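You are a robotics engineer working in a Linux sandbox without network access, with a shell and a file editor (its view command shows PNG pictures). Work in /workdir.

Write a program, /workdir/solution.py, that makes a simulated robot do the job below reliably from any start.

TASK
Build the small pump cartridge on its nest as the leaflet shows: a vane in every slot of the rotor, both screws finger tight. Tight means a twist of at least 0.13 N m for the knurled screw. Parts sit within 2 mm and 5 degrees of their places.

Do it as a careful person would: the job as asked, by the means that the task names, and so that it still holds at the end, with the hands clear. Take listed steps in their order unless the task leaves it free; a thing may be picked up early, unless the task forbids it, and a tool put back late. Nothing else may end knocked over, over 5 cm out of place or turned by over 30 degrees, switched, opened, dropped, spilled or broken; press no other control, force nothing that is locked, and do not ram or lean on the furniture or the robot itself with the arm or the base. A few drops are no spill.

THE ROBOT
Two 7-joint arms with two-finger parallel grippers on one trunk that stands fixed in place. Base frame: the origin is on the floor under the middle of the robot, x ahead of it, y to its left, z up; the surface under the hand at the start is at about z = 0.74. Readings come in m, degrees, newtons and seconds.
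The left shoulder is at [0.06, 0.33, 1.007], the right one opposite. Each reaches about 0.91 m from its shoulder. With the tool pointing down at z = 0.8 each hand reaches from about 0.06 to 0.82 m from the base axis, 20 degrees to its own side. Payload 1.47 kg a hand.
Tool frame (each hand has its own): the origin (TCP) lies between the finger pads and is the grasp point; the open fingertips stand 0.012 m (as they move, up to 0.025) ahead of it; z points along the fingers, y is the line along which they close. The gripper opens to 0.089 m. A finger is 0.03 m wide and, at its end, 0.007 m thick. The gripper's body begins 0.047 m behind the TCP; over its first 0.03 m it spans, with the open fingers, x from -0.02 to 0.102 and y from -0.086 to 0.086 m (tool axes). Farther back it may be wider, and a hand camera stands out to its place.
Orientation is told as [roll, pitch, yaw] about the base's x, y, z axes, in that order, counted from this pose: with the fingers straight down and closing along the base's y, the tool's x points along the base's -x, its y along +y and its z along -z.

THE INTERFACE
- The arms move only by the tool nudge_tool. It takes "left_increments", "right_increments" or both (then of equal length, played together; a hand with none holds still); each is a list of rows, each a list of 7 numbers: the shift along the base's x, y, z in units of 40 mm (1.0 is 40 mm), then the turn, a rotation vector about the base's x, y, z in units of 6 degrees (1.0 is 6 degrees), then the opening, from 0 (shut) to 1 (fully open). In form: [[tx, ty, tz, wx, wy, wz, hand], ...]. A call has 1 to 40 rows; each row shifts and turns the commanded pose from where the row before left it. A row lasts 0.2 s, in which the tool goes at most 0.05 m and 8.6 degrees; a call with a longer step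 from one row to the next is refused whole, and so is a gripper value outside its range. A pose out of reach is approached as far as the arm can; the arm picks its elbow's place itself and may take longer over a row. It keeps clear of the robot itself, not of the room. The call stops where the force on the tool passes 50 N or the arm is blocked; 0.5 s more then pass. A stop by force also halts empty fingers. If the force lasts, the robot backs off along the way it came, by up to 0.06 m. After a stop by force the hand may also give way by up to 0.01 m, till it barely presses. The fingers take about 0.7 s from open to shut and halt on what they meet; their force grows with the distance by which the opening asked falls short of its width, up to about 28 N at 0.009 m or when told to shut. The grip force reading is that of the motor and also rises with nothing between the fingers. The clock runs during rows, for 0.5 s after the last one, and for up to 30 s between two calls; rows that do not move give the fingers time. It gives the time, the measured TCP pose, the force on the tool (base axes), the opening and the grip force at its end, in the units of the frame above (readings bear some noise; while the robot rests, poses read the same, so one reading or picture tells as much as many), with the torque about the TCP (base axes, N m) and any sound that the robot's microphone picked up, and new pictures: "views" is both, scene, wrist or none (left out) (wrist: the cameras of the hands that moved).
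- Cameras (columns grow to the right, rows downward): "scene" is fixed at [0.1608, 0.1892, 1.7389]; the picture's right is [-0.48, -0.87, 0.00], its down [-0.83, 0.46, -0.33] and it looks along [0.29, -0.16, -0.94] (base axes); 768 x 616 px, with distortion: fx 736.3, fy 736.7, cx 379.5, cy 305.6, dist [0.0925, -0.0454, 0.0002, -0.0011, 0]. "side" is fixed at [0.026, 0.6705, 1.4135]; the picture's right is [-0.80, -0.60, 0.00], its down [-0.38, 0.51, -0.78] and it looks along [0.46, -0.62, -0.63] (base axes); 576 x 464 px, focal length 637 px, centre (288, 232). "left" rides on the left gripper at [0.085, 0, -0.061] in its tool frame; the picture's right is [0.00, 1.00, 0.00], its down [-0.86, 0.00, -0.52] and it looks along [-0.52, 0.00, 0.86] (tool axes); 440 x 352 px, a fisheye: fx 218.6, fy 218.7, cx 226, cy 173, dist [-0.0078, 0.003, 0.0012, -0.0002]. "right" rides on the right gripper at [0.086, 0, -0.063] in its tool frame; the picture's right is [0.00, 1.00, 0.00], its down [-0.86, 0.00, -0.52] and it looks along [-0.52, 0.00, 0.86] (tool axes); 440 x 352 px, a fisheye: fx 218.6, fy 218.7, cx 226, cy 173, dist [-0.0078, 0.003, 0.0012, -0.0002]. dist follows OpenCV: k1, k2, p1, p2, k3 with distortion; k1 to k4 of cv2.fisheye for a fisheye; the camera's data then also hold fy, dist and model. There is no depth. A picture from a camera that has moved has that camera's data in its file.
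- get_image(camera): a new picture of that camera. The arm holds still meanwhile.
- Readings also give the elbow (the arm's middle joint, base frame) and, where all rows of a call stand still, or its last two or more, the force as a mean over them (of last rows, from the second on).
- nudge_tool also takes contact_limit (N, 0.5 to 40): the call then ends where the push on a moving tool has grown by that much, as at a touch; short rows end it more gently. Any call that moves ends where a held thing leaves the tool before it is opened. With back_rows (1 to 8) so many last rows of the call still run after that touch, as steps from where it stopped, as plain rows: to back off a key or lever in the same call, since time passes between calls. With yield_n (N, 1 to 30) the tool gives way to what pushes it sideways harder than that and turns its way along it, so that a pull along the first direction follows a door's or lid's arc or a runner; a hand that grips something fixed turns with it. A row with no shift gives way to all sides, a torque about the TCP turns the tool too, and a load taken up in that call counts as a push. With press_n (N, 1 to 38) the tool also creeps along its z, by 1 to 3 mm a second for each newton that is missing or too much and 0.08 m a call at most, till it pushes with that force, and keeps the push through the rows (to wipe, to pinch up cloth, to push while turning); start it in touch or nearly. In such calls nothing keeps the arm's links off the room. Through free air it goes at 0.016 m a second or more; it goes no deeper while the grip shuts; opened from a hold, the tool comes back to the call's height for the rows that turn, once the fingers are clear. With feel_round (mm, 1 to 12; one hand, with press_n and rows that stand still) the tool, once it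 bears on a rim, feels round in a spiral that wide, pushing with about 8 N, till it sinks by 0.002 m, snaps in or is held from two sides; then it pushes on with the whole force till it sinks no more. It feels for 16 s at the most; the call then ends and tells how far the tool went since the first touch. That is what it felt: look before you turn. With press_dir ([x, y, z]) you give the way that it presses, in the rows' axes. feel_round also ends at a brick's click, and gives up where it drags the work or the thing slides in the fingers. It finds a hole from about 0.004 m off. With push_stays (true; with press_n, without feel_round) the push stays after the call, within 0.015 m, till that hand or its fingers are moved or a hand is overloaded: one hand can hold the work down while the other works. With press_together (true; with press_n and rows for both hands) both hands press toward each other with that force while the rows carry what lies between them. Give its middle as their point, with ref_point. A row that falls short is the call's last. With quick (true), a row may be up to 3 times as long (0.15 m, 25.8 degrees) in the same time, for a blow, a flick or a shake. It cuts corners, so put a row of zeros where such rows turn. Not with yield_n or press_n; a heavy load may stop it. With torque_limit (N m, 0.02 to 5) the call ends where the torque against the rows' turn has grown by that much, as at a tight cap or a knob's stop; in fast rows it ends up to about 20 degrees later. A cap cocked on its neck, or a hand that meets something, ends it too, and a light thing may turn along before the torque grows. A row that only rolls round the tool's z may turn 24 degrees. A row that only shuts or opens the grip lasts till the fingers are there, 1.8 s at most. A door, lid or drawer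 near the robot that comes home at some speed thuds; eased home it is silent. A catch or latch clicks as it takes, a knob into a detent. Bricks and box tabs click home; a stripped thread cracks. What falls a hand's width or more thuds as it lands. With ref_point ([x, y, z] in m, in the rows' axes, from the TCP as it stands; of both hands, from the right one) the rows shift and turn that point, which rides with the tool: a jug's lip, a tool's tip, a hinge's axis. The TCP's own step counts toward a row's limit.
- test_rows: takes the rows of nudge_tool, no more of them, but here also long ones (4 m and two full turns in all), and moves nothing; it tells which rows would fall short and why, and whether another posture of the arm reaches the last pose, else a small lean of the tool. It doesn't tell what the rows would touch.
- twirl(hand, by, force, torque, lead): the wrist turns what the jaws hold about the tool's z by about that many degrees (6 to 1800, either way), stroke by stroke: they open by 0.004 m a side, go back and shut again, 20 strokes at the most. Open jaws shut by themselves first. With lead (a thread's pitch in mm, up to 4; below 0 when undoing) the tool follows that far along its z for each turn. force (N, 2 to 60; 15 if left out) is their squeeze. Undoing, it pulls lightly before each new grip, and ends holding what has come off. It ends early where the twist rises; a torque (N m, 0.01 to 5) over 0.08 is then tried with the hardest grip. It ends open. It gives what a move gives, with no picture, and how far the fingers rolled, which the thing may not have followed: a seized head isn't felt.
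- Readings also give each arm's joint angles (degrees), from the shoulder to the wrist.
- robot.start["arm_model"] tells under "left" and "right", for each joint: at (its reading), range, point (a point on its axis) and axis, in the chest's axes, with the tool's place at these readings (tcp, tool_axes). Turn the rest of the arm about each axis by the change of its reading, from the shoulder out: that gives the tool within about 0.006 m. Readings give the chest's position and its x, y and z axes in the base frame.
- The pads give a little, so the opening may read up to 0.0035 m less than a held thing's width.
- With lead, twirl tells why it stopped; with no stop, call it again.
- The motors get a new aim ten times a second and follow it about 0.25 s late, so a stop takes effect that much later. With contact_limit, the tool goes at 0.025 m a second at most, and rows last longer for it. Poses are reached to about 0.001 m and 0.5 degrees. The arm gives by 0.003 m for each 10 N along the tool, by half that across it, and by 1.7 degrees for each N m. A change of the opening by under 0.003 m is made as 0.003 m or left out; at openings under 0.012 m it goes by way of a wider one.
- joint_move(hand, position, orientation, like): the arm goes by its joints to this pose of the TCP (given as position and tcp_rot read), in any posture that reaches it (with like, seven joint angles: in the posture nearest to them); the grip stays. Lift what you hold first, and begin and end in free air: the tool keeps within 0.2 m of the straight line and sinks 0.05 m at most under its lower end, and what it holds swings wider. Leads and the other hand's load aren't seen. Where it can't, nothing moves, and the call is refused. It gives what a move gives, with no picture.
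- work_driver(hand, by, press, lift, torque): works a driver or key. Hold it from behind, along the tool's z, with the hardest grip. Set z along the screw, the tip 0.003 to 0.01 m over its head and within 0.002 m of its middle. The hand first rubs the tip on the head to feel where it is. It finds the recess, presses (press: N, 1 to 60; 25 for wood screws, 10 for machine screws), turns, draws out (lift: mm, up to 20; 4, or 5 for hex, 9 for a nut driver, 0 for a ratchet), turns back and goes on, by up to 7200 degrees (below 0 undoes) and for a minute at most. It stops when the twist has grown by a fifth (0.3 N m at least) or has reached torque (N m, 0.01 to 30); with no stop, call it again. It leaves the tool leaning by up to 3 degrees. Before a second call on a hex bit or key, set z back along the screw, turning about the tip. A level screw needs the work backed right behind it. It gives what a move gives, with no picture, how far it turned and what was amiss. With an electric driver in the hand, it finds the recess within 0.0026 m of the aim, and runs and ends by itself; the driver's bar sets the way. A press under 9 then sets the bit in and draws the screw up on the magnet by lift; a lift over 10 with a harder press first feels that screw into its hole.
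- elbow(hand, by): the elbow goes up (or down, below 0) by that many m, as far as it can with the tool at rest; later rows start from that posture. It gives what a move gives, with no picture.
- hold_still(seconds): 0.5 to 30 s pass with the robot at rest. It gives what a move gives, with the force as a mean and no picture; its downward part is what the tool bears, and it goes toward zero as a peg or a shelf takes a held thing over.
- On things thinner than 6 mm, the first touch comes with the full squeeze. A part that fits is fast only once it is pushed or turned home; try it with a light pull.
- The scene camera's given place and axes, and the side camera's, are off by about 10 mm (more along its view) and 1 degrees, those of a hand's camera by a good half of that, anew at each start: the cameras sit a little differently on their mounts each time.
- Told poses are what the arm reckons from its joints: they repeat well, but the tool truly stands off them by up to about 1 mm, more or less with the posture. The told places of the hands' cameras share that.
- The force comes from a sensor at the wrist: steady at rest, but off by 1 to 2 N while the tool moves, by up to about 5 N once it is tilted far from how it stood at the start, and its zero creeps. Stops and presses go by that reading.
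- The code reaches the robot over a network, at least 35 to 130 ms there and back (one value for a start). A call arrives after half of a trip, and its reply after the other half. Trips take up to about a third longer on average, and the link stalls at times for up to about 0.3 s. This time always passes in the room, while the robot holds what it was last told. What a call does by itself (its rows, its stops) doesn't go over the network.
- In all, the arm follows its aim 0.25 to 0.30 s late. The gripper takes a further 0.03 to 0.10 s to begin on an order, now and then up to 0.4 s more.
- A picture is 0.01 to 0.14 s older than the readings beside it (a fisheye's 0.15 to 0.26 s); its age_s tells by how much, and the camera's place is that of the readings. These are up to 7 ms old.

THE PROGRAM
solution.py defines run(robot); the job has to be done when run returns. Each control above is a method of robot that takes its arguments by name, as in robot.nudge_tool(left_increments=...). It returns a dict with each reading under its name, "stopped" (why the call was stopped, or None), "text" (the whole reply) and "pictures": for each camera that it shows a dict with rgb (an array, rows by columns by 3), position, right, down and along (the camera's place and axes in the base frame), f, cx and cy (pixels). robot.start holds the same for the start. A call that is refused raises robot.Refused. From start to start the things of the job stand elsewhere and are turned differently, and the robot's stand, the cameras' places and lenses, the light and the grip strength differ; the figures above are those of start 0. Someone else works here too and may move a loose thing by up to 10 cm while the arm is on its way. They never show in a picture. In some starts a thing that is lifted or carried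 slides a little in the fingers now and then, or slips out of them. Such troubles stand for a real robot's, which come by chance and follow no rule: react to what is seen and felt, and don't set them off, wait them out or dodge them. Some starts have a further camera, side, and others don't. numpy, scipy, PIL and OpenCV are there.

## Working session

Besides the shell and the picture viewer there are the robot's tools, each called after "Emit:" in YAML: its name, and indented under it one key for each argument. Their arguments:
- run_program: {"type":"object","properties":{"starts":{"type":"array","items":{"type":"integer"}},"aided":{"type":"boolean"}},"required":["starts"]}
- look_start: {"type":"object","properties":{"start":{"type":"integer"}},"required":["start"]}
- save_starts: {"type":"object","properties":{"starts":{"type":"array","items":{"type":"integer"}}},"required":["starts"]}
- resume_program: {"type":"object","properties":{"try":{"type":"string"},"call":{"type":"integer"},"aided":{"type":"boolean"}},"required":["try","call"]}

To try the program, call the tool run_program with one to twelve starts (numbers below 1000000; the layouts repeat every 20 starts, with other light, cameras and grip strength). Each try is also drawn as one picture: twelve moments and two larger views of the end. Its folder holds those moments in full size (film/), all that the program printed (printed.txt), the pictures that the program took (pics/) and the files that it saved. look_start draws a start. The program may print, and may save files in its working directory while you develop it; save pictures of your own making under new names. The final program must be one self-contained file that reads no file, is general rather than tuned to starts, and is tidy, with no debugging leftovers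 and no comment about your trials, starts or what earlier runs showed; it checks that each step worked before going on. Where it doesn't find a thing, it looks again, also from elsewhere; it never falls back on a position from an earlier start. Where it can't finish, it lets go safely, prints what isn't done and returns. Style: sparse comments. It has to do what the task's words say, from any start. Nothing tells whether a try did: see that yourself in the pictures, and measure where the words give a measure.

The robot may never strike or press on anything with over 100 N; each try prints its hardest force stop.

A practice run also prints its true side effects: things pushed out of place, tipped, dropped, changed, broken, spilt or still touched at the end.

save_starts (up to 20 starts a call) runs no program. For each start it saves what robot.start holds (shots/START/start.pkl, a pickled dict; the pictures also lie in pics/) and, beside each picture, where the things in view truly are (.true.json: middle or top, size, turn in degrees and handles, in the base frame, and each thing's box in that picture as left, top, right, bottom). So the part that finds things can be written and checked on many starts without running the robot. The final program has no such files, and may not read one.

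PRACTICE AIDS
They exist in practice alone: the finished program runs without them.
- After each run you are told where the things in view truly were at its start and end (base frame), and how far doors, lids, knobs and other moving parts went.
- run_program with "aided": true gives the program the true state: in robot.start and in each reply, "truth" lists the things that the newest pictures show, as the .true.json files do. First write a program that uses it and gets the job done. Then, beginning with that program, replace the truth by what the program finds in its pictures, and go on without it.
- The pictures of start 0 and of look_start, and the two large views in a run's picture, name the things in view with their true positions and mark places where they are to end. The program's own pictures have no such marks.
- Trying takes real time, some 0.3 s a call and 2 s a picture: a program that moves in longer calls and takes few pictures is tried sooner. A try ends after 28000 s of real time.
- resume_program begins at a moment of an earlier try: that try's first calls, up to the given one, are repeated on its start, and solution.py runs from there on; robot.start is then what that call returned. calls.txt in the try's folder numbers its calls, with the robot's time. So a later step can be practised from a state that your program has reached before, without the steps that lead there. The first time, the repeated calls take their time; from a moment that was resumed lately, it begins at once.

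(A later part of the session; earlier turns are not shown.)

```bash
cd /workdir && cat src/a_shapes.py src/c_arm.py
```

```text
"""Builds the small pump cartridge on its nest. Lengths are in mm, angles in degrees."""
import collections
import functools
import itertools
import math

import cv2
import numpy as np
from scipy.optimize import least_squares
from scipy.spatial.transform import Rotation

TABLE = 740.0
UP = np.array([0.0, 0.0, 1.0])


# ---------------------------------------------------------------- frames

def turn(vector):
    return Rotation.from_rotvec(np.asarray(vector, float), degrees=True).as_matrix()


def frame(position=(0, 0, 0), rotation=np.eye(3)):
    pose = np.eye(4)
    pose[:3, :3], pose[:3, 3] = rotation, position
    return pose


def flat(x=0.0, y=0.0, z=0.0, yaw=0.0):
    return frame((x, y, z), turn((0, 0, yaw)))


def twist(six):
    return frame(six[:3], turn(six[3:6]))


def untwist(pose):
    return np.r_[pose[:3, 3], Rotation.from_matrix(pose[:3, :3]).as_rotvec(degrees=True)]


def inverse(pose):
    return frame(-pose[:3, :3].T @ pose[:3, 3], pose[:3, :3].T)


def apply(pose, points):
    return np.asarray(points, float) @ pose[:3, :3].T + pose[:3, 3]


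def shifted(pose, by):
    return frame(pose[:3, 3] + by, pose[:3, :3])


def bearing(vector):
    return math.degrees(math.atan2(vector[1], vector[0]))


def yaw_of(pose):
    return bearing(pose[:3, 0])


def lean_of(pose):
    return math.degrees(math.acos(np.clip(pose[2, 2], -1, 1)))


def polar(radius, angle):
    return np.array([radius * math.cos(math.radians(angle)), radius * math.sin(math.radians(angle)), 0.0])


def wrap(angle, period=360.0):
    return (angle + period / 2) % period - period / 2


def apart(a, b):
    return float(np.hypot(*(a[:2, 3] - b[:2, 3])))


# ---------------------------------------------------------------- the parts, as edges (point, tangent)

def arc(radius, z, count, centre=(0, 0), span=(0, 360), minor=None):
    a = np.radians(span[0] + (span[1] - span[0]) * (np.arange(count) + 0.5) / count)
    minor = minor or radius
    along = np.stack([-radius * np.sin(a), minor * np.cos(a), 0 * a], 1)
    points = np.stack([centre[0] + radius * np.cos(a), centre[1] + minor * np.sin(a), z + 0 * a], 1)
    return np.hstack([points, along / np.linalg.norm(along, axis=1, keepdims=True)])


def line(a, b, count):
    a, b = np.array(a, float), np.array(b, float)
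    steps = (np.arange(count)[:, None] + 0.5) / count
    return np.hstack([a + steps * (b - a), np.tile((b - a) / np.linalg.norm(b - a), (count, 1))])


def moved(pose, edges):
    return np.hstack([apply(pose, edges[:, :3]), edges[:, 3:] @ pose[:3, :3].T])


def around(count, *edges):
    return np.vstack([moved(flat(yaw=360 * k / count), np.vstack(edges)) for k in range(count)])


def rectangle(a, b, z, counts, corner):
    return around(2, line((a - corner, b, z), (corner - a, b, z), counts[0]),
                  line((a, corner - b, z), (a, b - corner, z), counts[1]))


def brim(edges, cap):
    """Edges between a wall, which faces to their right, and a top (cap 1) or a bottom (cap -1)."""
    return np.hstack([edges, np.cross(edges[:, 3:], UP), np.tile(cap * UP, (len(edges), 1))])


def brims(edges, foot, top):
    return [brim(moved(flat(z=z), edges), cap) for z, cap in ((foot, -1), (top, 1))]


def corner_post(x, y, foot, top, count):
    return np.hstack([line((x, y, foot), (x, y, top), count), np.tile([np.sign(x), 0, 0, 0, np.sign(y), 0], (count, 1))])


class Shape:
    """Edges on top; creases (edges with the normals of both faces), which count where they are outline; upright
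    cylinders (x, y, radius, foot, top) whose flanks show; and such cylinders that hide what is behind them."""

    def __init__(self, edges, period, creases=(), flanks=(), solids=()):
        self.edges, self.creases = np.vstack([np.zeros((0, 6)), *edges]), np.vstack([np.zeros((0, 12)), *creases])
        self.period, self.flanks, self.solids = period, list(flanks), list(solids)
        self.points = np.vstack([self.edges[:, :3], self.creases[:, :3]])
        self.radius, self.middle = np.hypot(*self.points[:, :2].T).max(), UP * self.points[:, 2].max() / 2

    def seen_from(self, eye):
        facing = np.einsum("nij,nj->ni", self.creases[:, 6:].reshape(-1, 2, 3), eye - self.creases[:, :3]) > 0
        edges = [self.edges[self.edges[:, 2] < eye[2]], self.creases[facing[:, 0] != facing[:, 1], :6]]
        for x, y, radius, foot, top in self.flanks:
            distance = max(np.hypot(eye[0] - x, eye[1] - y), radius + 1e-3)
            for sign in (-1, 1):
                at = polar(radius, bearing(eye - (x, y, 0)) + sign * math.degrees(math.acos(radius / distance)))
                edges.append(line(at + (x, y, foot), at + (x, y, top), max(2, int((top - foot) / 2))))
        edges = np.vstack(edges)
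        return edges[~hidden(edges[:, :3], eye, self.solids)]

    def beyond(self, edges):
        """Where the long sides of a slender part would run on past its ends; no edge should be there."""
        half = self.middle[2]
        sides = edges[(np.abs(edges[:, 5]) > 0.5) & (self.radius < half)]
        sides = np.vstack([moved(flat(z=z), sides) for z in (-2 * half - 4, 2 * half + 4)])
        return sides[np.abs(sides[:, 2] - half) < half + 22]


def hidden(points, eye, solids):
    result = np.zeros(len(points), bool)
    ray = eye - points
    rise = np.where(np.abs(ray[:, 2]) < 1e-6, 1e-6, ray[:, 2])
    for x, y, radius, foot, top in solids:
        ends = np.sort([(foot - points[:, 2]) / rise, (top - 0.3 - points[:, 2]) / rise], axis=0)
        offset = points[:, :2] - (x, y)
        nearest = -(offset * ray[:, :2]).sum(1) / np.maximum((ray[:, :2] ** 2).sum(1), 1e-9)
        at = np.clip(nearest, np.maximum(ends[0], 0), ends[1])
        result |= (ends[1] > 0) & (np.hypot(*(offset + at[:, None] * ray[:, :2]).T) < radius - 0.2)
    return result


RIM, HOLE_CIRCLE = 41.5, 35.3
DOWEL_ANGLES, SCREW_ANGLES = (90, 270), (45, 225)


def holes(z, radius):
    return around(2, *[arc(radius, z, 12, polar(HOLE_CIRCLE, a)) for a in (45, 90)])


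def notched_rim(z):
    return around(2, arc(RIM, z, 36, span=(21, 159)), line((29.5, 13.4, z), (38, 13.4, z), 4),
                  line((28.1, -11, z), (28.1, 11, z), 8), line((38, -13.4, z), (29.5, -13.4, z), 4))


NEST = Shape([rectangle(69.7, 49.8, 8.1, (28, 20), 7), arc(43.7, 27.5, 70), arc(5.2, 63.4, 12),
              around(2, arc(23.2, 27.5, 10, span=(-42, 42)), line((11, 18.3, 27.5), (-11, 18.3, 27.5), 8))],
             180, flanks=[(0, 0, 43.7, 10, 26)], solids=[(0, 0, 43.7, 8, 27.5), (0, 0, 7.5, 27.5, 61)])
PLATE = Shape([notched_rim(21.1), holes(21.1, 3.4), arc(8.6, 21.1, 20)], 180)
RING = Shape([arc(RIM, 24, 80), moved(flat(yaw=135), arc(30.8, 24, 56, minor=27.7)), holes(24, 3.3)],
             180, [brim(arc(RIM, 0.3, 70), -1)], flanks=[(0, 0, RIM, 2, 22)])
ROTOR = Shape([arc(8.05, 24, 20),
               around(10, arc(26.4, 24, 4, span=(8, 28)), line((17, 2.35, 24), (25.5, 2.35, 24), 4),
                      line((25.5, -2.35, 24), (17, -2.35, 24), 4), line((15.25, -1, 24), (15.25, 1, 24), 2))], 36)
COVER = Shape([notched_rim(12.1), holes(12.1, 3.4), arc(8.07, 26.1, 20), arc(18.9, 26.1, 32)],
              180, solids=[(0, 0, 19.0, 12, 26.1)])

VANE = Shape([rectangle(5.2, 1.7, 23.8, (8, 3), 0.5)], 180)
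DOWEL = Shape([arc(2.4, 53, 12)], 1, flanks=[(0, 0, 3, 20, 52)])
SCREW = Shape([arc(9.0, 70.7, 24)], 1, flanks=[(0, 0, 9.2, 54, 69), (0, 0, 5.75, 39, 52), (0, 0, 2.9, 19, 37)],
              solids=[(0, 0, 9.0, 53, 70), (0, 0, 5.6, 38, 53)])
LOOSE_VANE = Shape([], 180, brims(rectangle(5.35, 1.85, 0, (6, 2), 0.5), 0.15, 23.85)
                   + [corner_post(x, y, 1, 23, 11) for x in (-5.35, 5.35) for y in (-1.85, 1.85)])
LOOSE_DOWEL = Shape([], 1, brims(arc(2.0, 0, 10), 0.4, 52.6), [(0, 0, 2.7, 1, 52)])
LOOSE_SCREW = Shape([], 1, [brim(arc(8.8, 70.4, 24), 1), brim(arc(2.6, 0.2, 10), -1)],
                    [(0, 0, 8.8, 54, 69), (0, 0, 5.3, 39, 52), (0, 0, 2.7, 1, 37)],
                    [(0, 0, 8.7, 53, 70), (0, 0, 5.2, 38, 53), (0, 0, 2.6, 0, 38)])

VANE_POCKETS = [flat(x, y, 5) for x in (-20, 20) for y in (-68, -34, 0, 34, 68)]
DOWEL_POCKETS = [flat(x, 0, 5) for x in (-60, -20)]
SCREW_POCKETS = [flat(x, 0, 5) for x in (20, 60)]
VANE_TRAY = Shape([], 180, brims(rectangle(37.85, 87.8, 0, (20, 34), 4), 1, 12.8))
PIN_TRAY = Shape([], 180, brims(rectangle(77.85, 24.9, 0, (32, 16), 4), 1, 22.4))


# ---------------------------------------------------------------- the arms
# A hand's frame has its origin at the TCP, z up the fingers, y along the closing line, the camera at -x.

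OPEN = 88.8
REACH = 648.5
HIGH = TABLE + 190


class Trouble(Exception):
    pass


class Lost(Trouble):
    """The part is not where it was thought to be."""


class Stuck(Trouble):
    """Nothing more can be done with the part for now."""


def fingertip(width):
    """How far the fingertips stand below the TCP."""
    return float(np.interp(width, (0, 9, 22, 44, 66, 78, 89), (24.3, 24.8, 24.8, 23.3, 19.5, 16.2, 12.0)))


def block(x, y, z, counts=(2, 2, 2)):
    return np.array(list(itertools.product(*[np.linspace(*span, n) for span, n in zip((x, y, z), counts)])))


def hand_boxes(width, tip=None):
    tip, half = -(tip or fingertip(width)), width / 2
    return [((-x, x), (s * half, s * (half + y)), z) for s in (-1, 1)
            for x, y, z in ((15, 7, (tip, tip + 20)), (16, 13, (tip + 17, tip + 45)), (18, 43, (tip + 38, 50)))]


def hand_points(width, opening):
    """The underside and the back of a hand that shuts from an opening to a width."""
    boxes = hand_boxes(width)[::3] + hand_boxes(opening) + [((-106, -60), (-22, 22), (44, 0)), ((-60, 40), (-48, 48), (47, 0))]
    points = [line((15, y, -22), (19, y, 44), 10)[:, :3] for y in (-opening / 2 - 7, opening / 2 + 7)]
    points += [arc(45, z, 7, span=(-90, 90))[:, :3] for z in range(60, 300, 15)]
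    for x, y, z in boxes:
        step = 3 if z[0] < 0 else 7
        points.append(block(x, y, z, [int(abs(b - a) / step) + 2 for a, b in (x, y)] + [1]))
    return np.vstack(points)


def split(pose):
    """A rotation as a lean (rotation vector) after a yaw."""
    axis = np.cross(UP, pose[:3, 2])
    lean = axis / (np.linalg.norm(axis) + 1e-12) * lean_of(pose)
    return lean, yaw_of(turn(-lean) @ pose[:3, :3])


class Arm:
    def __init__(self, robot, side):
        self.robot, self.side = robot, side
        self.sign = 1 if side == "left" else -1
        chest = 1000 * np.array(robot.start["chest position"])
        self.shoulder = chest + 1000 * np.array(robot.start["arm_model"][side]["point"][0])
        self.read(robot.start)
        self.mount = inverse(self.pose) @ View(robot.start["pictures"][side]).told
        self.opening = min(self.width, OPEN)
        self.aim, self.readings = self.pose, 1
        self.load, self.grasped, self.gape, self.nest = None, 0.0, OPEN, None

    def read(self, reply):
        def value(name):
            return np.array(reply[f"{self.side}_{name}"], float)
        self.pose = frame(1000 * value("position"), Rotation.from_euler("xyz", value("tcp_rot"), degrees=True).as_matrix())
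        self.force, self.torque = value("wrist_force"), value("wrist_torque")
        self.width, self.joints = 1000 * float(value("gripper_width")), value("joint angles")
        self.reply = reply
        return reply

    def heading(self, pose):
        return bearing(pose[:3, 3] - self.shoulder)

    def winding(self, pose):
        """The turn of the last joint from its stop, 0 to 360."""
        return (self.sign * (split(pose)[1] - self.heading(pose))) % 360

    def slack(self, pose):
        """How much farther the arm could stretch at this pose."""
        offset = apply(pose, (0, 0, 247)) - self.shoulder
        along = offset @ pose[:3, 2]
        return REACH - math.hypot(along, np.linalg.norm(offset - along * pose[:3, 2]) - 76)

    def reaches(self, pose, slack=12):
        outward = pose[:3, 2] @ polar(1, self.heading(pose))
        return self.slack(pose) > slack and 20 < self.winding(pose) < 335 and abs(outward) < 0.5

    def rows_to(self, goals, speed, spin=8.2):
        rows, pose = [], self.aim
        wound = self.joints[6] + 180 + wrap(self.winding(pose) - self.joints[6] - 180)
        for goal in goals:
            (lean, yaw), (goal_lean, goal_yaw) = split(pose), split(goal)
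            swing = self.sign * (self.winding(goal) - wound) + self.heading(goal) - self.heading(pose)
            if abs(wrap(goal_yaw - yaw)) < 10 and abs(swing) > 180 and abs(wrap(wound)) < 15:
                swing = wrap(goal_yaw - yaw)
            wound += self.sign * (swing - self.heading(goal) + self.heading(pose))
            shift = goal[:3, 3] - pose[:3, 3]
            length = max(np.linalg.norm(shift) / speed, math.hypot(swing, np.linalg.norm(goal_lean - lean)) / spin)
            sizes = np.ones(max(1, math.ceil(length)))
            if length > 1:
                sizes = np.r_[0.5, np.ones(math.ceil(length) - 1), 0.5]
            start, previous = pose[:3, 3], pose
            for part in np.cumsum(sizes) / sizes.sum():
                pose = frame(start + part * shift, turn(lean + part * (goal_lean - lean)) @ turn((0, 0, yaw + part * swing)))
                spun = Rotation.from_matrix(pose[:3, :3] @ previous[:3, :3].T).as_rotvec(degrees=True)
                rows.append([*(pose[:3, 3] - previous[:3, 3]) / 40, *spun / 6, self.opening / OPEN])
                previous = pose
        return rows

    def still(self, count):
        return [[0, 0, 0, 0, 0, 0, self.opening / OPEN]] * count

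    def send(self, rows, **options):
        """Plays rows and keeps track of the commanded pose, round which the joints' steps scatter the true one."""
        for first in range(0, len(rows), 40):
            part = np.array(rows[first:first + 40], float)
            self.read(self.robot.nudge_tool(**{f"{self.side}_increments": part.tolist()}, **options))
            stopped, path = self.reply["stopped"], [self.aim]
            for row in np.repeat(part / 10, 10, axis=0):
                path.append(frame(path[-1][:3, 3] + 40 * row[:3], turn(6 * row[3:6]) @ path[-1][:3, :3]))
            self.aim = min(path, key=lambda pose: sum(self.miss(pose))) if stopped else path[-1]
            distance, angle = self.miss(self.aim)
            if distance > 2.5 and "contact_limit" not in options or angle > 1.5 or "press_n" in options \
                    or "measured" in (stopped or ""):
                self.aim, self.readings = self.pose, 1
            elif np.abs(part[:, :6]).sum() > 0.05 and not options:
                self.readings = min(self.readings + 1, 5)
                self.aim = self.aim @ twist(untwist(inverse(self.aim) @ self.pose) / self.readings)
            if self.load and ("left the tool" in (stopped or "") or self.width < 0.6 * self.grasped):
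                raise Lost(f"the {self.load.name} slipped out of the fingers")
            if stopped:
                return stopped

    def go(self, *goals, speed=40, rest=0, **options):
        return self.send(self.rows_to(goals, speed) + self.still(rest), **options)

    def twisted(self):
        return abs(self.joints[0] + self.sign * self.heading(self.pose)) > 50

    def swing(self, goal):
        """Goes high over a goal by the joints, and arrives with the elbow up."""
        if self.aim[2, 3] < HIGH - 5:
            self.rise(HIGH - self.aim[2, 3], 25 if self.load else 40)
        goal = shifted(goal, UP * max(0, HIGH - goal[2, 3]))
        while self.slack(goal) < 10:
            goal = shifted(goal, -polar(5, self.heading(goal)))
        like = [-self.sign * self.heading(goal), 0, 0, 100, 0, 20, self.winding(goal) - 180]
        try:
            self.read(self.robot.joint_move(hand=self.side, position=(goal[:3, 3] / 1000).tolist(), like=like,
                                            orientation=Rotation.from_matrix(goal[:3, :3]).as_euler("xyz", True).tolist()))
            self.aim, self.readings = self.pose, 1
            log("swing", self.side, self.joints.round(), self.miss(goal)[0].round(1))
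        except self.robot.Refused as refusal:
            log("STOP refused", refusal)
            self.go(goal)

    def miss(self, goal):
        error = untwist(inverse(self.pose) @ goal)
        return np.linalg.norm(error[:3]), np.linalg.norm(error[3:])

    def settle(self, goal, tolerance=0.35):
        """Tries aims close to the goal until the hand stands over it."""
        nudge = np.zeros(3)
        for attempt in range(6):
            error = (goal[:3, 3] - self.pose[:3, 3]) * (1, 1, 0)
            if np.linalg.norm(error) < tolerance + 0.04 * attempt:
                break
            nudge = 0.6 * (nudge + error)
            self.go(shifted(goal, nudge + UP * 0.4 * (attempt % 3)), speed=10, rest=1)

    def rise(self, by, speed=8, rest=1):
        self.go(shifted(self.aim, UP * by), speed=speed, rest=rest)

    def push(self, goal, speed=2, limit=6):
        """Goes down to a goal, giving way sideways, until it is there or gets no farther."""
        rest, stalls = self.force, 0
        while stalls < 2:
            height = self.pose[2, 3]
            if not self.go(goal, speed=speed, contact_limit=limit):
                return True
            log("   push", (self.pose[:3, 3] - goal[:3, 3]), self.force - rest, self.torque)
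            goal = shifted(goal, 0.12 * (self.force - rest) * (1, 1, 0))
            stalls = stalls + 1 if height - self.pose[2, 3] < 0.6 else 0
            if self.pose[2, 3] - goal[2, 3] < 2.5:
                break
        return False

    def lower(self, height, speed=2, limit=6):
        return self.push(shifted(self.aim, UP * (height - self.aim[2, 3])), speed, limit)

    def feel(self, width):
        self.send(self.still(3), press_n=8, feel_round=width, press_dir=[0, 0, -1])

    def grip(self, opening, rest=1):
        self.opening = float(np.clip(opening, 0, OPEN))
        self.send(self.still(1 + rest))

    def twirl(self, by, torque):
        self.read(self.robot.twirl(hand=self.side, by=by, force=15, torque=torque, lead=math.copysign(1.0, by)))
        self.aim, self.readings, self.opening = self.pose, 1, self.width
        return self.reply["stopped"]

    def look(self):
        view = View(self.robot.get_image(camera=self.side)["pictures"][self.side], self.pose @ self.mount)
        view.hand = self.pose
        for box in hand_boxes(self.width):
            view.mask(apply(self.pose, block(*box)), 1)
        view.mask(apply(self.pose, block((-40, 40), (-50, 50), (46, 55), (2, 5, 2))))
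        return view
```

```bash
cd /workdir && cat src/b_vision.py
```

```text
# ---------------------------------------------------------------- pictures

class View:
    def __init__(self, picture, pose=None):
        u, _, vt = np.linalg.svd(np.column_stack([picture[k] for k in ("right", "down", "along")]))
        self.told = frame(1000 * np.asarray(picture["position"], float), u @ vt)
        self.pose = self.told if pose is None else pose
        self.focal = np.array([picture["f"], picture.get("fy", picture["f"])], float)
        self.centre = np.array([picture["cx"], picture["cy"]], float)
        self.lens = np.r_[np.asarray(picture.get("dist", []), float), np.zeros(5)]
        self.fisheye = picture.get("model") == "fisheye"
        rgb = np.asarray(picture["rgb"], np.float32)
        self.rgb = rgb * (160 / max(np.percentile(rgb, 70), 20)).astype(np.float32)
        self.usable = np.zeros(rgb.shape[:2], np.uint8)
        self.usable[4:-4, 4:-4] = 1
        self.posts = None
        if self.fisheye:
            rows, columns = np.indices(rgb.shape[:2])
            self.usable[np.hypot(columns - self.centre[0], rows - self.centre[1]) > self.focal[0]] = 0

    def pixels(self, local):
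        k = self.lens
        if self.fisheye:
            r = np.hypot(local[..., 0], local[..., 1]) + 1e-9
            t = np.arctan2(r, local[..., 2])
            t2 = t * t
            scale = t * (1 + t2 * (k[0] + t2 * (k[1] + t2 * (k[2] + t2 * k[3])))) / r
            return local[..., :2] * scale[..., None] * self.focal + self.centre
        x, y = (np.clip(local[..., i] / np.maximum(local[..., 2], 1), -1, 1) for i in (0, 1))
        r2 = x * x + y * y
        scale = 1 + r2 * (k[0] + r2 * (k[1] + r2 * k[4]))
        return self.centre + self.focal * np.stack([x * scale + 2 * k[2] * x * y + k[3] * (r2 + 2 * x * x),
                                                    y * scale + k[2] * (r2 + 2 * y * y) + 2 * k[3] * x * y], -1)

    def project(self, points):
        return self.pixels(apply(inverse(self.pose), points))

    def index(self, pixels):
        index = np.clip(np.round(pixels), 0, np.array(self.usable.shape[::-1]) - 1).astype(int)
        return index[..., 1], index[..., 0]

    def shows(self, pixels):
        return self.usable[self.index(pixels)] > 0

    def edges(self, shape, pose):
        """The edges of a shape that show, for its pose in the camera's frame; posts hide what is behind them."""
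        edges = shape.seen_from(inverse(pose)[:3, 3])
        edges = edges[self.shows(self.pixels(apply(pose, edges[:, :3])))]
        if self.posts is None or not len(edges):
            return edges
        points = apply(self.pose @ pose, edges[:, :3])
        ray = (self.pose[:3, 3] - points) / (self.pose[2, 3] - points[:, 2:])
        beside, above = gaps((points + np.arange(2.5, 90, 4)[:, None, None] * ray).reshape(-1, 3), self.posts)
        return edges[~((beside < 0) & (above < 0)).any(1).reshape(-1, len(edges)).any(0)]

    def strokes(self, edges):
        """For edges in the camera's frame: their pixels and directions."""
        at = self.pixels(edges[:, :3])
        along = self.pixels(edges[:, :3] + 0.05 * edges[:, 3:]) - at
        return at, along / (np.linalg.norm(along, axis=1, keepdims=True) + 1e-12)

    def field(self):
        return edge_field(self.rgb, self.usable, 0.8)

    def sample(self, pixels, method=cv2.INTER_LINEAR):
        pixels = pixels.astype(np.float32)
        return cv2.remap(self.rgb, pixels[..., 0], pixels[..., 1], method, borderMode=cv2.BORDER_REPLICATE)

    def mask(self, points, margin=2):
        hull = cv2.convexHull(np.round(self.project(points)).astype(np.int32))
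        cv2.fillConvexPoly(self.usable, hull, 0)
        cv2.polylines(self.usable, [hull], True, 0, 2 * margin + 1)

    def plan(self, centre, z, half, step):
        """The picture laid on a level plane: columns run along x, rows along y."""
        x, y = np.meshgrid(*[centre[i] + step * np.arange(-half[i], half[i] + 1) for i in (0, 1)])
        pixels = self.project(np.stack([x, y, z + 0 * x], -1))
        return self.sample(pixels), self.shows(pixels)


def edge_field(picture, valid, spread=0.0, soft=4.0):
    """Edge directions as doubled angles, so that it does not matter which side is the brighter."""
    picture = cv2.GaussianBlur(picture, (0, 0), 0.8)
    gx, gy = (cv2.Sobel(picture, cv2.CV_32F, *order) / 8 for order in ((1, 0), (0, 1)))
    field = np.dstack([(gx * gx - gy * gy).mean(2), 2 * (gx * gy).mean(2)])
    if spread:
        field = cv2.GaussianBlur(field, (0, 0), spread)
    return field * (valid / (np.linalg.norm(field, axis=2) + soft * soft))[..., None].astype(np.float32)


def stamp(edges, half, step):
    kernel = np.zeros((2 * half + 1, 2 * half + 1, 2), np.float32)
    angle = 2 * np.arctan2(edges[:, 4], edges[:, 3])
    value = -np.stack([np.cos(angle), np.sin(angle)], 1)
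    at = edges[:, :2] / step + half
    low = np.floor(at).astype(int)
    for corner in itertools.product((0, 1), repeat=2):
        share = np.abs(1 - np.array(corner) - (at - low)).prod(1, keepdims=True)
        np.add.at(kernel, (low[:, 1] + corner[1], low[:, 0] + corner[0]), value * share)
    return kernel


def peaks(best, best_yaw, centre, step, z, gap, count):
    found = []
    for _ in range(count):
        row, column = np.unravel_index(best.argmax(), best.shape)
        x, y = np.array(centre[:2]) + step * (np.array([column, row]) - np.array(best.shape[::-1]) // 2)
        found.append((float(best[row, column]), flat(x, y, z, best_yaw[row, column])))
        cv2.circle(best, (int(column), int(row)), int(gap / step), -1.0, -1)
    return found


def search(view, shape, centre, reach, step, z=TABLE, yaws=None, count=1):
    """The best level poses of a shape within reach of a centre, each with its score."""
    half = int(shape.radius / step) + 2
    window = np.ceil(np.broadcast_to(reach, 2) / step).astype(int)
    if yaws is None:
        yaws = np.linspace(0, shape.period, int(math.radians(shape.period) * shape.radius / step / 2) + 1, False)
    layers = [(edge_field(*view.plan(centre, z + height, window + half, step)),
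               shape.edges[np.abs(shape.edges[:, 2] - height) < 1e-6])
              for height in np.unique(shape.edges[:, 2].round(6))]
    scores = np.array([sum(cv2.matchTemplate(field, stamp(moved(flat(yaw=yaw), edges), half, step), cv2.TM_CCORR)
                           for field, edges in layers) for yaw in yaws]) / len(shape.edges)
    return peaks(scores.max(0), np.asarray(yaws)[scores.argmax(0)], centre, step, z, 0.6 * shape.radius, count)


def search_blue(view, sides, height, centre, reach, step=2.5, count=2):
    """The best poses of a blue block that stands free on the bench."""
    margin = 10.0
    half = int((np.hypot(*sides) + 1.5 * margin) / step) + 1
    window = np.ceil(np.broadcast_to(reach, 2) / step).astype(int)
    picture, valid = view.plan(centre, TABLE + 0.7 * height, window + half, step)
    blueness = (picture[..., 2] - picture[..., 0]) / (picture[..., 2] + picture[..., 0] + 20)
    blue = (np.clip((blueness - np.median(blueness[valid]) - 0.08) / 0.1, 0, 1) * valid).astype(np.float32)
    x, y = step * (np.indices((2 * half + 1,) * 2)[::-1] - half)
    yaws, scores = np.arange(0, 180, 3.0), []
    for yaw in yaws:
        c, s = polar(1, yaw)[:2]
        outside = np.maximum(np.abs(c * x + s * y) - sides[0], np.abs(c * y - s * x) - sides[1])
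        inner, border = outside < 0, (outside > 2) & (outside < margin)
        kernel = inner / inner.sum() - border / border.sum()
        scores.append(cv2.matchTemplate(blue, kernel.astype(np.float32), cv2.TM_CCORR))
    scores = np.array(scores)
    return peaks(scores.max(0), yaws[scores.argmax(0)], centre, step, TABLE, 60, count)


def trace(view, edges, radius):
    """For edges in the camera's frame: the nearest edge in the picture, its normal and a weight."""
    at, along = view.strokes(edges)
    normal = np.stack([along[:, 1], -along[:, 0]], 1)
    steps = np.arange(-radius - 1, radius + 1.01, 0.25)
    across = at[:, None] + steps[None, :, None] * normal[:, None]
    profile = sum(view.sample(across + k * along[:, None], cv2.INTER_CUBIC) for k in (-0.8, 0, 0.8)) / 3
    slope = np.sqrt(((profile[:, 4:] - profile[:, :-4]) ** 2).mean(2))
    steps = steps[2:-2]
    crest = np.zeros(slope.shape, bool)
    crest[:, 1:-1] = (slope[:, 1:-1] >= slope[:, 2:]) & (slope[:, 1:-1] >= slope[:, :-2])
    merit = crest * np.sqrt(slope) * np.exp(-0.5 * (steps / (0.9 * radius)) ** 2)
    rows, best = np.arange(len(at)), np.clip(merit.argmax(1), 1, len(steps) - 2)
    before, peak, after = (slope[rows, best + k] for k in (-1, 0, 1))
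    offset = steps[best] + 0.25 * np.clip(0.5 * (before - after) / (before - 2 * peak + after - 1e-9), -1, 1)
    weight = crest[rows, best] * np.clip((peak - 3) / 12, 0, 1)
    return at + offset[:, None] * normal, normal, weight


def refine(sights, spread, radii, start=None):
    """Fits parameters (zero expected, within spread) so that shapes meet the edges in pictures.

    A sight is (view, shape, function from the parameters to the shape's pose in the camera's frame).
    Returns the parameters and the share of the visible edges that were met."""
    spread = np.asarray(spread, float)
    x = np.zeros(len(spread)) if start is None else np.array(start, float)
    share = 0.0
    for radius in radii:
        jacobians, misses, weights = [], [], []
        for view, shape, locate in sights:
            pose = locate(x)
            edges = view.edges(shape, pose)
            if len(edges) < 3:
                continue
            target, normal, weight = trace(view, moved(pose, edges), radius)
            miss = [((view.pixels(apply(p, edges[:, :3])) - target) * normal).sum(1)
                    for p in [pose] + [locate(x + 1e-3 * unit) for unit in np.eye(len(x))]]
            jacobians.append((np.array(miss[1:]) - miss[0]).T / 1e-3)
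            misses.append(miss[0])
            weights.append(weight)
        if not misses:
            return x, 0.0
        jacobian, miss, weight = np.vstack(jacobians), np.concatenate(misses), np.concatenate(weights)
        change = np.zeros(len(x))
        for _ in range(6):
            trust = weight / (1 + ((miss + jacobian @ change) / (0.3 * radius)) ** 2)
            change = -np.linalg.solve(jacobian.T @ (jacobian * trust[:, None]) + np.diag(spread ** -2.0),
                                      jacobian.T @ (trust * miss) + x / spread ** 2)
        x = x + change
        share = float(np.mean((np.abs(miss + jacobian @ change) < 0.7) & (weight > 0.15)))
    return x, share


def fit(view, shape, guess, spread, radii=(4, 3, 2, 1.5, 1.5)):
    """The pose of one shape near a guess; spread is (x, y, z, roll, pitch, yaw) in the shape's frame."""
    local = inverse(view.pose) @ guess
    x, share = refine([(view, shape, lambda x: local @ twist(x))], spread, radii)
    return guess @ twist(x), share


def fit_loose(views, shape, guess, spread, radii=(3, 2, 1.5, 1.5)):
    """The pose of a shape in any attitude, and how well it is borne out; spread is in the base's axes."""
    middle = frame(apply(guess, shape.middle))

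    def pose(x):
        return middle @ twist(x) @ inverse(middle) @ guess

    x, share = refine([(view, shape, lambda x, eye=inverse(view.pose): eye @ pose(x)) for view in views], spread, radii)
    return pose(x), math.sqrt(share * max(evidence(views, shape, pose(x)), 0))


def evidence(views, shape, pose):
    """How well the pictures' edges run along those of a shape, on all its sides: 1 at best, about 0 by chance."""
    total, count = np.zeros(6), np.zeros(6)
    for view in views:
        local = inverse(view.pose) @ pose
        own = view.edges(shape, local)
        edges = np.vstack([own, shape.beyond(own)])
        at, along = view.strokes(moved(local, edges))
        field = view.field[view.index(at)]
        agreement = field[:, 0] * (along[:, 1] ** 2 - along[:, 0] ** 2) - 2 * field[:, 1] * along.prod(1)
        left = np.cross(edges[:, :3], inverse(local)[:3, 3])[:, 2] > 0
        side = np.where(np.abs(edges[:, 5]) > 0.5, 2 + left, edges[:, 2] > shape.middle[2])
        side[len(own):] += 2
        total += np.bincount(side, agreement, 6)
        count += np.bincount(side, minlength=6)
    mean, sides = total[:4].sum() / (count[:4].sum() + 0.4 * len(shape.points)), total / (count + 3)
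    if len(shape.edges):
        return mean
    return (mean + sides[:4][count[:4] > 3].min(initial=mean)) / 2 - 0.6 * max(sides[4:].min(), 0)


class Stack:
    """The edges that several views show on level planes round a place. Only true edges coincide."""

    def __init__(self, views, centre, reach, step):
        self.views, self.centre, self.step = views, np.asarray(centre[:2], float), step
        self.window, self.margin, self.layers = int(reach / step), int(60 / step), {}
        rows, columns = np.indices((2 * self.window + 1,) * 2) - self.window
        self.grid = np.stack([centre[0] + step * columns, centre[1] + step * rows, 0.0 * rows], -1)

    def layer(self, z):
        if z not in self.layers:
            plans = [view.plan(self.centre, z, [self.window + self.margin] * 2, self.step) for view in self.views]
            seen = np.maximum(sum(valid.astype(np.float32) for _, valid in plans), len(plans) / 2)
            self.layers[z] = cv2.split(sum(edge_field(*plan) for plan in plans) / seen[..., None])
        return self.layers[z]

    def search(self, shape, rest, period, allowed, gap, count):
        """The best poses that differ from one pose by a shift along the bench and a turn about the vertical."""
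        edges = np.vstack([shape.seen_from(apply(inverse(rest), polar(300, a) + UP * (TABLE + 700))) for a in (45, 225)])
        edges = np.unique(edges, axis=0)
        edges = np.vstack([np.c_[moved(rest, part), np.full(len(part), weight)]
                           for part, weight in ((edges, 1), (shape.beyond(edges), -0.7))])
        edges = edges[(np.abs(edges[:, 5]) < 0.75) & (edges[:, 2] > TABLE - 1)]
        edges = edges[::len(edges) // 80 + 1]
        rows, columns = (np.flatnonzero(allowed.any(axis)) for axis in (1, 0))
        box = np.s_[rows[0]:rows[-1] + 1, columns[0]:columns[-1] + 1]
        radius = np.hypot(*edges[:, :2].T).max()
        yaws = np.linspace(0, period, int(math.radians(period) * radius / self.step / 1.5) + 1, False)
        scores = np.zeros((len(yaws), *allowed[box].shape), np.float32)
        for score, yaw in zip(scores, yaws):
            for (x, y, z, u, v, _), weight in zip(moved(flat(yaw=yaw), edges[:, :6]), edges[:, 6]):
                row, column = (self.margin + round(value / self.step) for value in (y, x))
                for field, factor in zip(self.layer(2 * round(z / 2)), (v * v - u * u, -2 * u * v)):
                    cv2.scaleAdd(field[row:, column:][box], weight * factor, score, score)
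        best, best_yaw = np.full(allowed.shape, -1e3, np.float32), np.zeros(allowed.shape)
        best[box], best_yaw[box] = np.where(allowed[box], scores.max(0), -1e3), yaws[scores.argmax(0)]
        return [pose @ rest for score, pose in peaks(best, best_yaw, self.centre, self.step, 0, gap, count) if score > 0]
```

```bash
cd /workdir && cat src/d_things.py src/f_run.py
```

```text
# ---------------------------------------------------------------- the things on the bench

def disc(radius, top, x=0, y=0):
    return x, y, 0, 0, radius, top


def slab(half_x, half_y, top, radius=0):
    return 0, 0, half_x - radius, half_y - radius, radius, top


class Kind:
    """bodies are upright rounded boxes. A part is gripped across width, at one of the closing directions and
    offsets along the pads, with the fingertips at height tip. When it has fallen, it is known by its outline."""

    def __init__(self, name, shape, bodies, width=0, opening=0, tip=0, closings=(), offsets=(0,), outline=None):
        self.name, self.shape, self.bodies, self.outline = name, shape, bodies, outline or shape
        self.width, self.opening, self.tip, self.closings, self.offsets = width, opening, tip, closings, offsets
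        self.height = max(body[5] for body in bodies)
        self.hull = np.vstack([shape.points, shape.points * (1, 1, 0)] if outline is None else [outline.points] + [
            arc(radius + 0.3, z, int(2.5 * radius))[:, :3] for _, _, radius, foot, top in outline.flanks
            for z in np.linspace(foot, top, int((top - foot) / 4) + 1)])


ANY = range(0, 180, 10)
BOLTS = [disc(6, 13, x, y) for x in (-58, 58) for y in (-38, 38)]
KINDS = {kind.name: kind for kind in (
    Kind("nest", NEST, [slab(70, 50, 8, 7), disc(43.7, 27.5), disc(7.5, 63.4), *BOLTS]),
    Kind("vane tray", VANE_TRAY, [slab(38, 88, 12.8)]),
    Kind("pin tray", PIN_TRAY, [slab(78, 25, 22.6)]),
    Kind("plate", PLATE, [disc(RIM, 21.1)], 83, OPEN, 11.5, range(30, 151, 10)),
    Kind("dowel", DOWEL, [disc(3, 53)], 6, 18, 26, ANY, outline=LOOSE_DOWEL),
    Kind("ring", RING, [disc(RIM, 24)], 83, OPEN, 3, ANY),
    Kind("rotor", ROTOR, [disc(26.5, 24)], 53, 65, 11, range(0, 180, 36)),
    Kind("vane", VANE, [slab(5.5, 2, 24)], 4, 14, 10.5, (90,), (-9.5, 0, 9.5), LOOSE_VANE),
    Kind("cover", COVER, [disc(RIM, 12.1), disc(18.9, 26.1)], 37.8, 50, 14.1, ANY),
    Kind("screw", SCREW, [disc(9.3, 70.7)], 18.5, 30, 54, ANY, outline=LOOSE_SCREW))}
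PLATE_TOP, RING_TOP, SCREW_TOP = 40.0, 64.0, 106.3
TIGHT = 0.2

# How a fallen part may lie, as turns from upright: level on something, or leaning against it.
RESTS = {"vane": ([(0, 0, 0), (90, 0, 0), (0, 90, 0)], [(70, 0, 0), (45, 0, 0), (20, 0, 0), (0, 70, 0)]),
         "dowel": ([(0, 0, 0), (90, 0, 0)], [(75, 0, 0), (55, 0, 0)]),
         "screw": ([(83.2, 0, 0)], [(65, 0, 0), (100, 0, 0), (115, 0, 0)])}
DISC_RESTS = ([(0, 0, 0)], [(12, 0, 0), (25, 0, 0), (40, 0, 0), (55, 0, 0)])
HELD, FREE = (3, 3, 0.02, 0.02, 0.02, 8), (4, 4, 4, 12, 12, 12)
VANE_CIRCLE, SLOT_ROOT, RING_BORE = 21.3, 15.25, (30.8, 27.7)


class Thing:
    def __init__(self, name, local=np.eye(4), parent=None):
        self.kind, self.name, self.local, self.parent = KINDS[name], name, local, parent
        self.lost, self.misses = False, []

    @property
    def pose(self):
        return self.local if self.parent is None else self.parent.pose @ self.local

    @property
    def hull(self):
        return apply(self.pose, self.kind.hull)

    def put(self, pose, parent=None):
        self.local, self.parent = pose if parent is None else inverse(parent.pose) @ pose, parent

    def posts(self):
        pose = self.pose
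        if lean_of(pose) > 8:
            hull = self.hull
            centre, sides, yaw = cv2.minAreaRect(hull[:, :2].astype(np.float32))
            return [(*centre, math.radians(yaw), sides[0] / 2, sides[1] / 2, 0, hull[:, 2].max())]
        return [(*apply(pose, (x, y, 0))[:2], math.radians(yaw_of(pose)), *sizes, pose[2, 3] + top)
                for x, y, *sizes, top in self.kind.bodies]


class Seat:
    """A place for a part, in the frame of its host. The part meets the host at entry over that place,
    and the fingertips have to stay above floor."""

    def __init__(self, host, local, entry, floor=TABLE):
        self.host, self.local, self.entry, self.floor = host, local, entry, floor

    @property
    def pose(self):
        return self.local if self.host is None else self.host.pose @ self.local


def gaps(points, posts):
    """For every point and post: how far the point is beside the post, and how far above it."""
    dx, dy = (points[:, None, i] - posts[:, i] for i in (0, 1))
    c, s = np.cos(posts[:, 2]), np.sin(posts[:, 2])
    u, v = np.abs(c * dx + s * dy) - posts[:, 3], np.abs(c * dy - s * dx) - posts[:, 4]
    inside = np.minimum(np.maximum(u, v), 0)
    return np.hypot(np.maximum(u, 0), np.maximum(v, 0)) + inside - posts[:, 5], points[:, None, 2] - posts[:, 6]


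def ground(points, posts, margin=0.0):
    """The height of what is under points."""
    return np.where(gaps(points, posts)[0] < margin, posts[:, 6], TABLE).max(1)


def can_rest(points, posts):
    """Whether a solid with these points lies on the bench or on posts, neither in them nor about to fall."""
    gap = np.minimum(np.maximum(*gaps(points, posts)).min(1), points[:, 2] - TABLE)
    middle, contacts = points.mean(0), points[gap < 2.5, :2].astype(np.float32)
    return (gap.min() > -2.5 and np.maximum(*gaps(middle[None], posts)).min() > 1 and len(contacts) > 2
            and cv2.pointPolygonTest(cv2.convexHull(contacts), tuple(middle[:2]), True) > -1.5)


def clearance(points, posts):
    """The least gap; heights count threefold, since they are better known."""
    low = points[points[:, 2] < posts[:, 6].max() + 7]
    beside, above = gaps(low, posts[posts[:, 6] > points[:, 2].min() - 5])
    return min(np.maximum(beside, 3 * above).min(initial=20), 3 * (points[:, 2].min() - TABLE))


def lowest_finger(hand, width):
    return apply(hand, [(x, 0, -fingertip(width)) for x in (-15, 15)])[:, 2].min()


def resting(kind, rotation, x, y, level):
    hull = kind.hull @ rotation.T
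    return frame((*((x, y) - (rotation @ kind.outline.middle)[:2]), level - hull[:, 2].min()), rotation)


def end_for_end(part):
    """The poses that describe a part equally well."""
    middle = frame(part.kind.outline.middle)
    return [part.pose @ middle @ twist((0, 0, 0, roll, 0, 0)) @ inverse(middle)
            for roll in ((0,) if part.name == "screw" else (0, 180))]


# ---------------------------------------------------------------- grasps

# The part's pose, the hand's pose in that frame, the width held, the opening on the way, and a cost.
Grasp = collections.namedtuple("Grasp", "part hand width opening cost")


def pads(x, y, z, closing, tilt, width):
    """The hand whose fingertips have their middle at a point."""
    return flat(x, y, z, closing - 90) @ frame(rotation=turn((0, tilt, 0))) @ flat(z=fingertip(width))


def upright_grasps(part):
    kind = part.kind
    for tilt, closing, half, offset, lift in itertools.product(
            (0, 6, -6, 12, -12, 18, -18, 25, -25), kind.closings, (0, 180), kind.offsets,
            (0, 3.5) if part.name == "vane" else (0,)):
        height = kind.tip + lift + 8 * math.sin(math.radians(abs(tilt)))
        hand = pads(*polar(offset, closing + half - 90)[:2], height, closing + half, tilt, kind.width)
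        yield Grasp(part.pose, hand, kind.width, kind.opening, abs(tilt) + 0.2 * abs(offset) + 5 * lift)


def low_hand(corner, axis, width):
    """The hand that lies far over towards an axis, camera up, with the low corner of its fingertips at a point."""
    side = polar(1, bearing(axis) + 90)
    return (frame(corner, np.column_stack([axis, side, np.cross(axis, side)]) @ turn((0, 63, 0)))
            @ frame((-15, 0, fingertip(width))))


def upending_grasps(part):
    """For a part that lies down: low and by one end, so that a quarter turn of the hand stands it up."""
    kind = part.kind
    for pose in end_for_end(part):
        if part.name == "vane" and np.abs(pose[2, :2]).max() < 0.99:
            continue
        width = 11 if part.name == "vane" and abs(pose[2, 1]) > 0.5 else kind.width
        corner = apply(pose, UP * (kind.height - (6.5 if part.name == "vane" else 12)))
        corner[2] = max(part.hull[:, 2].min() + 0.6, corner[2] - 5)
        yield Grasp(pose, inverse(pose) @ low_hand(corner, pose[:3, 2], width), width, width + 10, 0)


def lifting_grasps(part):
    """For a small part however it lies: from above, by whatever bit of it the fingers can get at."""
    kind, pose = part.kind, part.pose
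    if part.name == "vane":
        core, spans = part.hull, [(bearing(axis), width) for axis, width in zip(pose[:3, :3].T, (11, 4, 24))
                                  if abs(axis[2]) < 0.45]
    else:
        core = apply(pose, line(UP * (54 if part.name == "screw" else 1), UP * (kind.height - 1), 30)[:, :3])
        spans = [(bearing(pose[:3, 2]) + 90, kind.width)]
    for (closing, width), half, tilt, offset, lift in itertools.product(
            spans, (0, 180), (0, 4, -4, 12, -12, 25, -25), range(-36, 37, 4), (0, 1, 3, 6, 10, 15, 22)):
        hand = pads(*core.mean(0) + polar(offset, closing + 90), closing + half, tilt, width)
        hand = shifted(hand, UP * (part.hull[:, 2].min() + 0.6 + lift - lowest_finger(hand, width)))
        x, _, z = apply(inverse(hand), core).T
        held = (np.abs(x) < 14.5) & (z > -fingertip(width))
        bite = min(np.ptp(x[held]), 12) * min(z[held].max() + fingertip(width), 5) if held.any() else 0
        if bite > 11:
            yield Grasp(pose, inverse(pose) @ hand, width, width + 10, 300 / bite + 0.3 * abs(tilt) + 0.1 * abs(offset))


# ---------------------------------------------------------------- the job

def let_go(cell):
    """Sets down what is still held, and takes the hands away."""
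    arm = cell.active
    if arm and arm.load:
        part = arm.load
        arm.load = None
        places = cell.spots(part)[1]
        if places:
            cell.travel(arm, shifted(arm.aim, places[0] + UP * 40 - part.pose[:3, 3]))
        arm.lower(arm.aim[2, 3] + TABLE - 3 - part.hull[:, 2].min(), 3, 4)
        arm.grip(arm.gape, 4)
    if arm:
        cell.park(arm)


def run(robot):
    cell = Cell(robot)
    steps = [("find the parts", cell.set_up),
             ("fit the port plate", lambda: cell.build(cell.plate)),
             ("fit the dowels", lambda: cell.build_all(cell.dowels)),
             ("fit the ring", lambda: cell.build(cell.ring)),
             ("fit the rotor", lambda: cell.build(cell.rotor)),
             ("fit the vanes", lambda: cell.build_all(cell.vanes)),
             ("fit the cover", lambda: cell.build(cell.cover)),
             ("put in the screws", lambda: cell.build_all(cell.screws)),
             ("tighten the screws", lambda: [cell.tighten(screw) for screw in cell.screws + cell.screws[:1]])]
    try:
        while steps:
            steps[0][1]()
            steps.pop(0)
        print("The cartridge is built and both screws are tight.")
    except (Trouble, robot.Refused) as trouble:
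        log("TROUBLE stopped", trouble)
        print(f"Stopped: {trouble}. Not done: {', '.join(name for name, _ in steps)}.")
    try:
        let_go(cell)
    except (Trouble, robot.Refused) as trouble:
        print(f"The hands may not be clear: {trouble}.")
```

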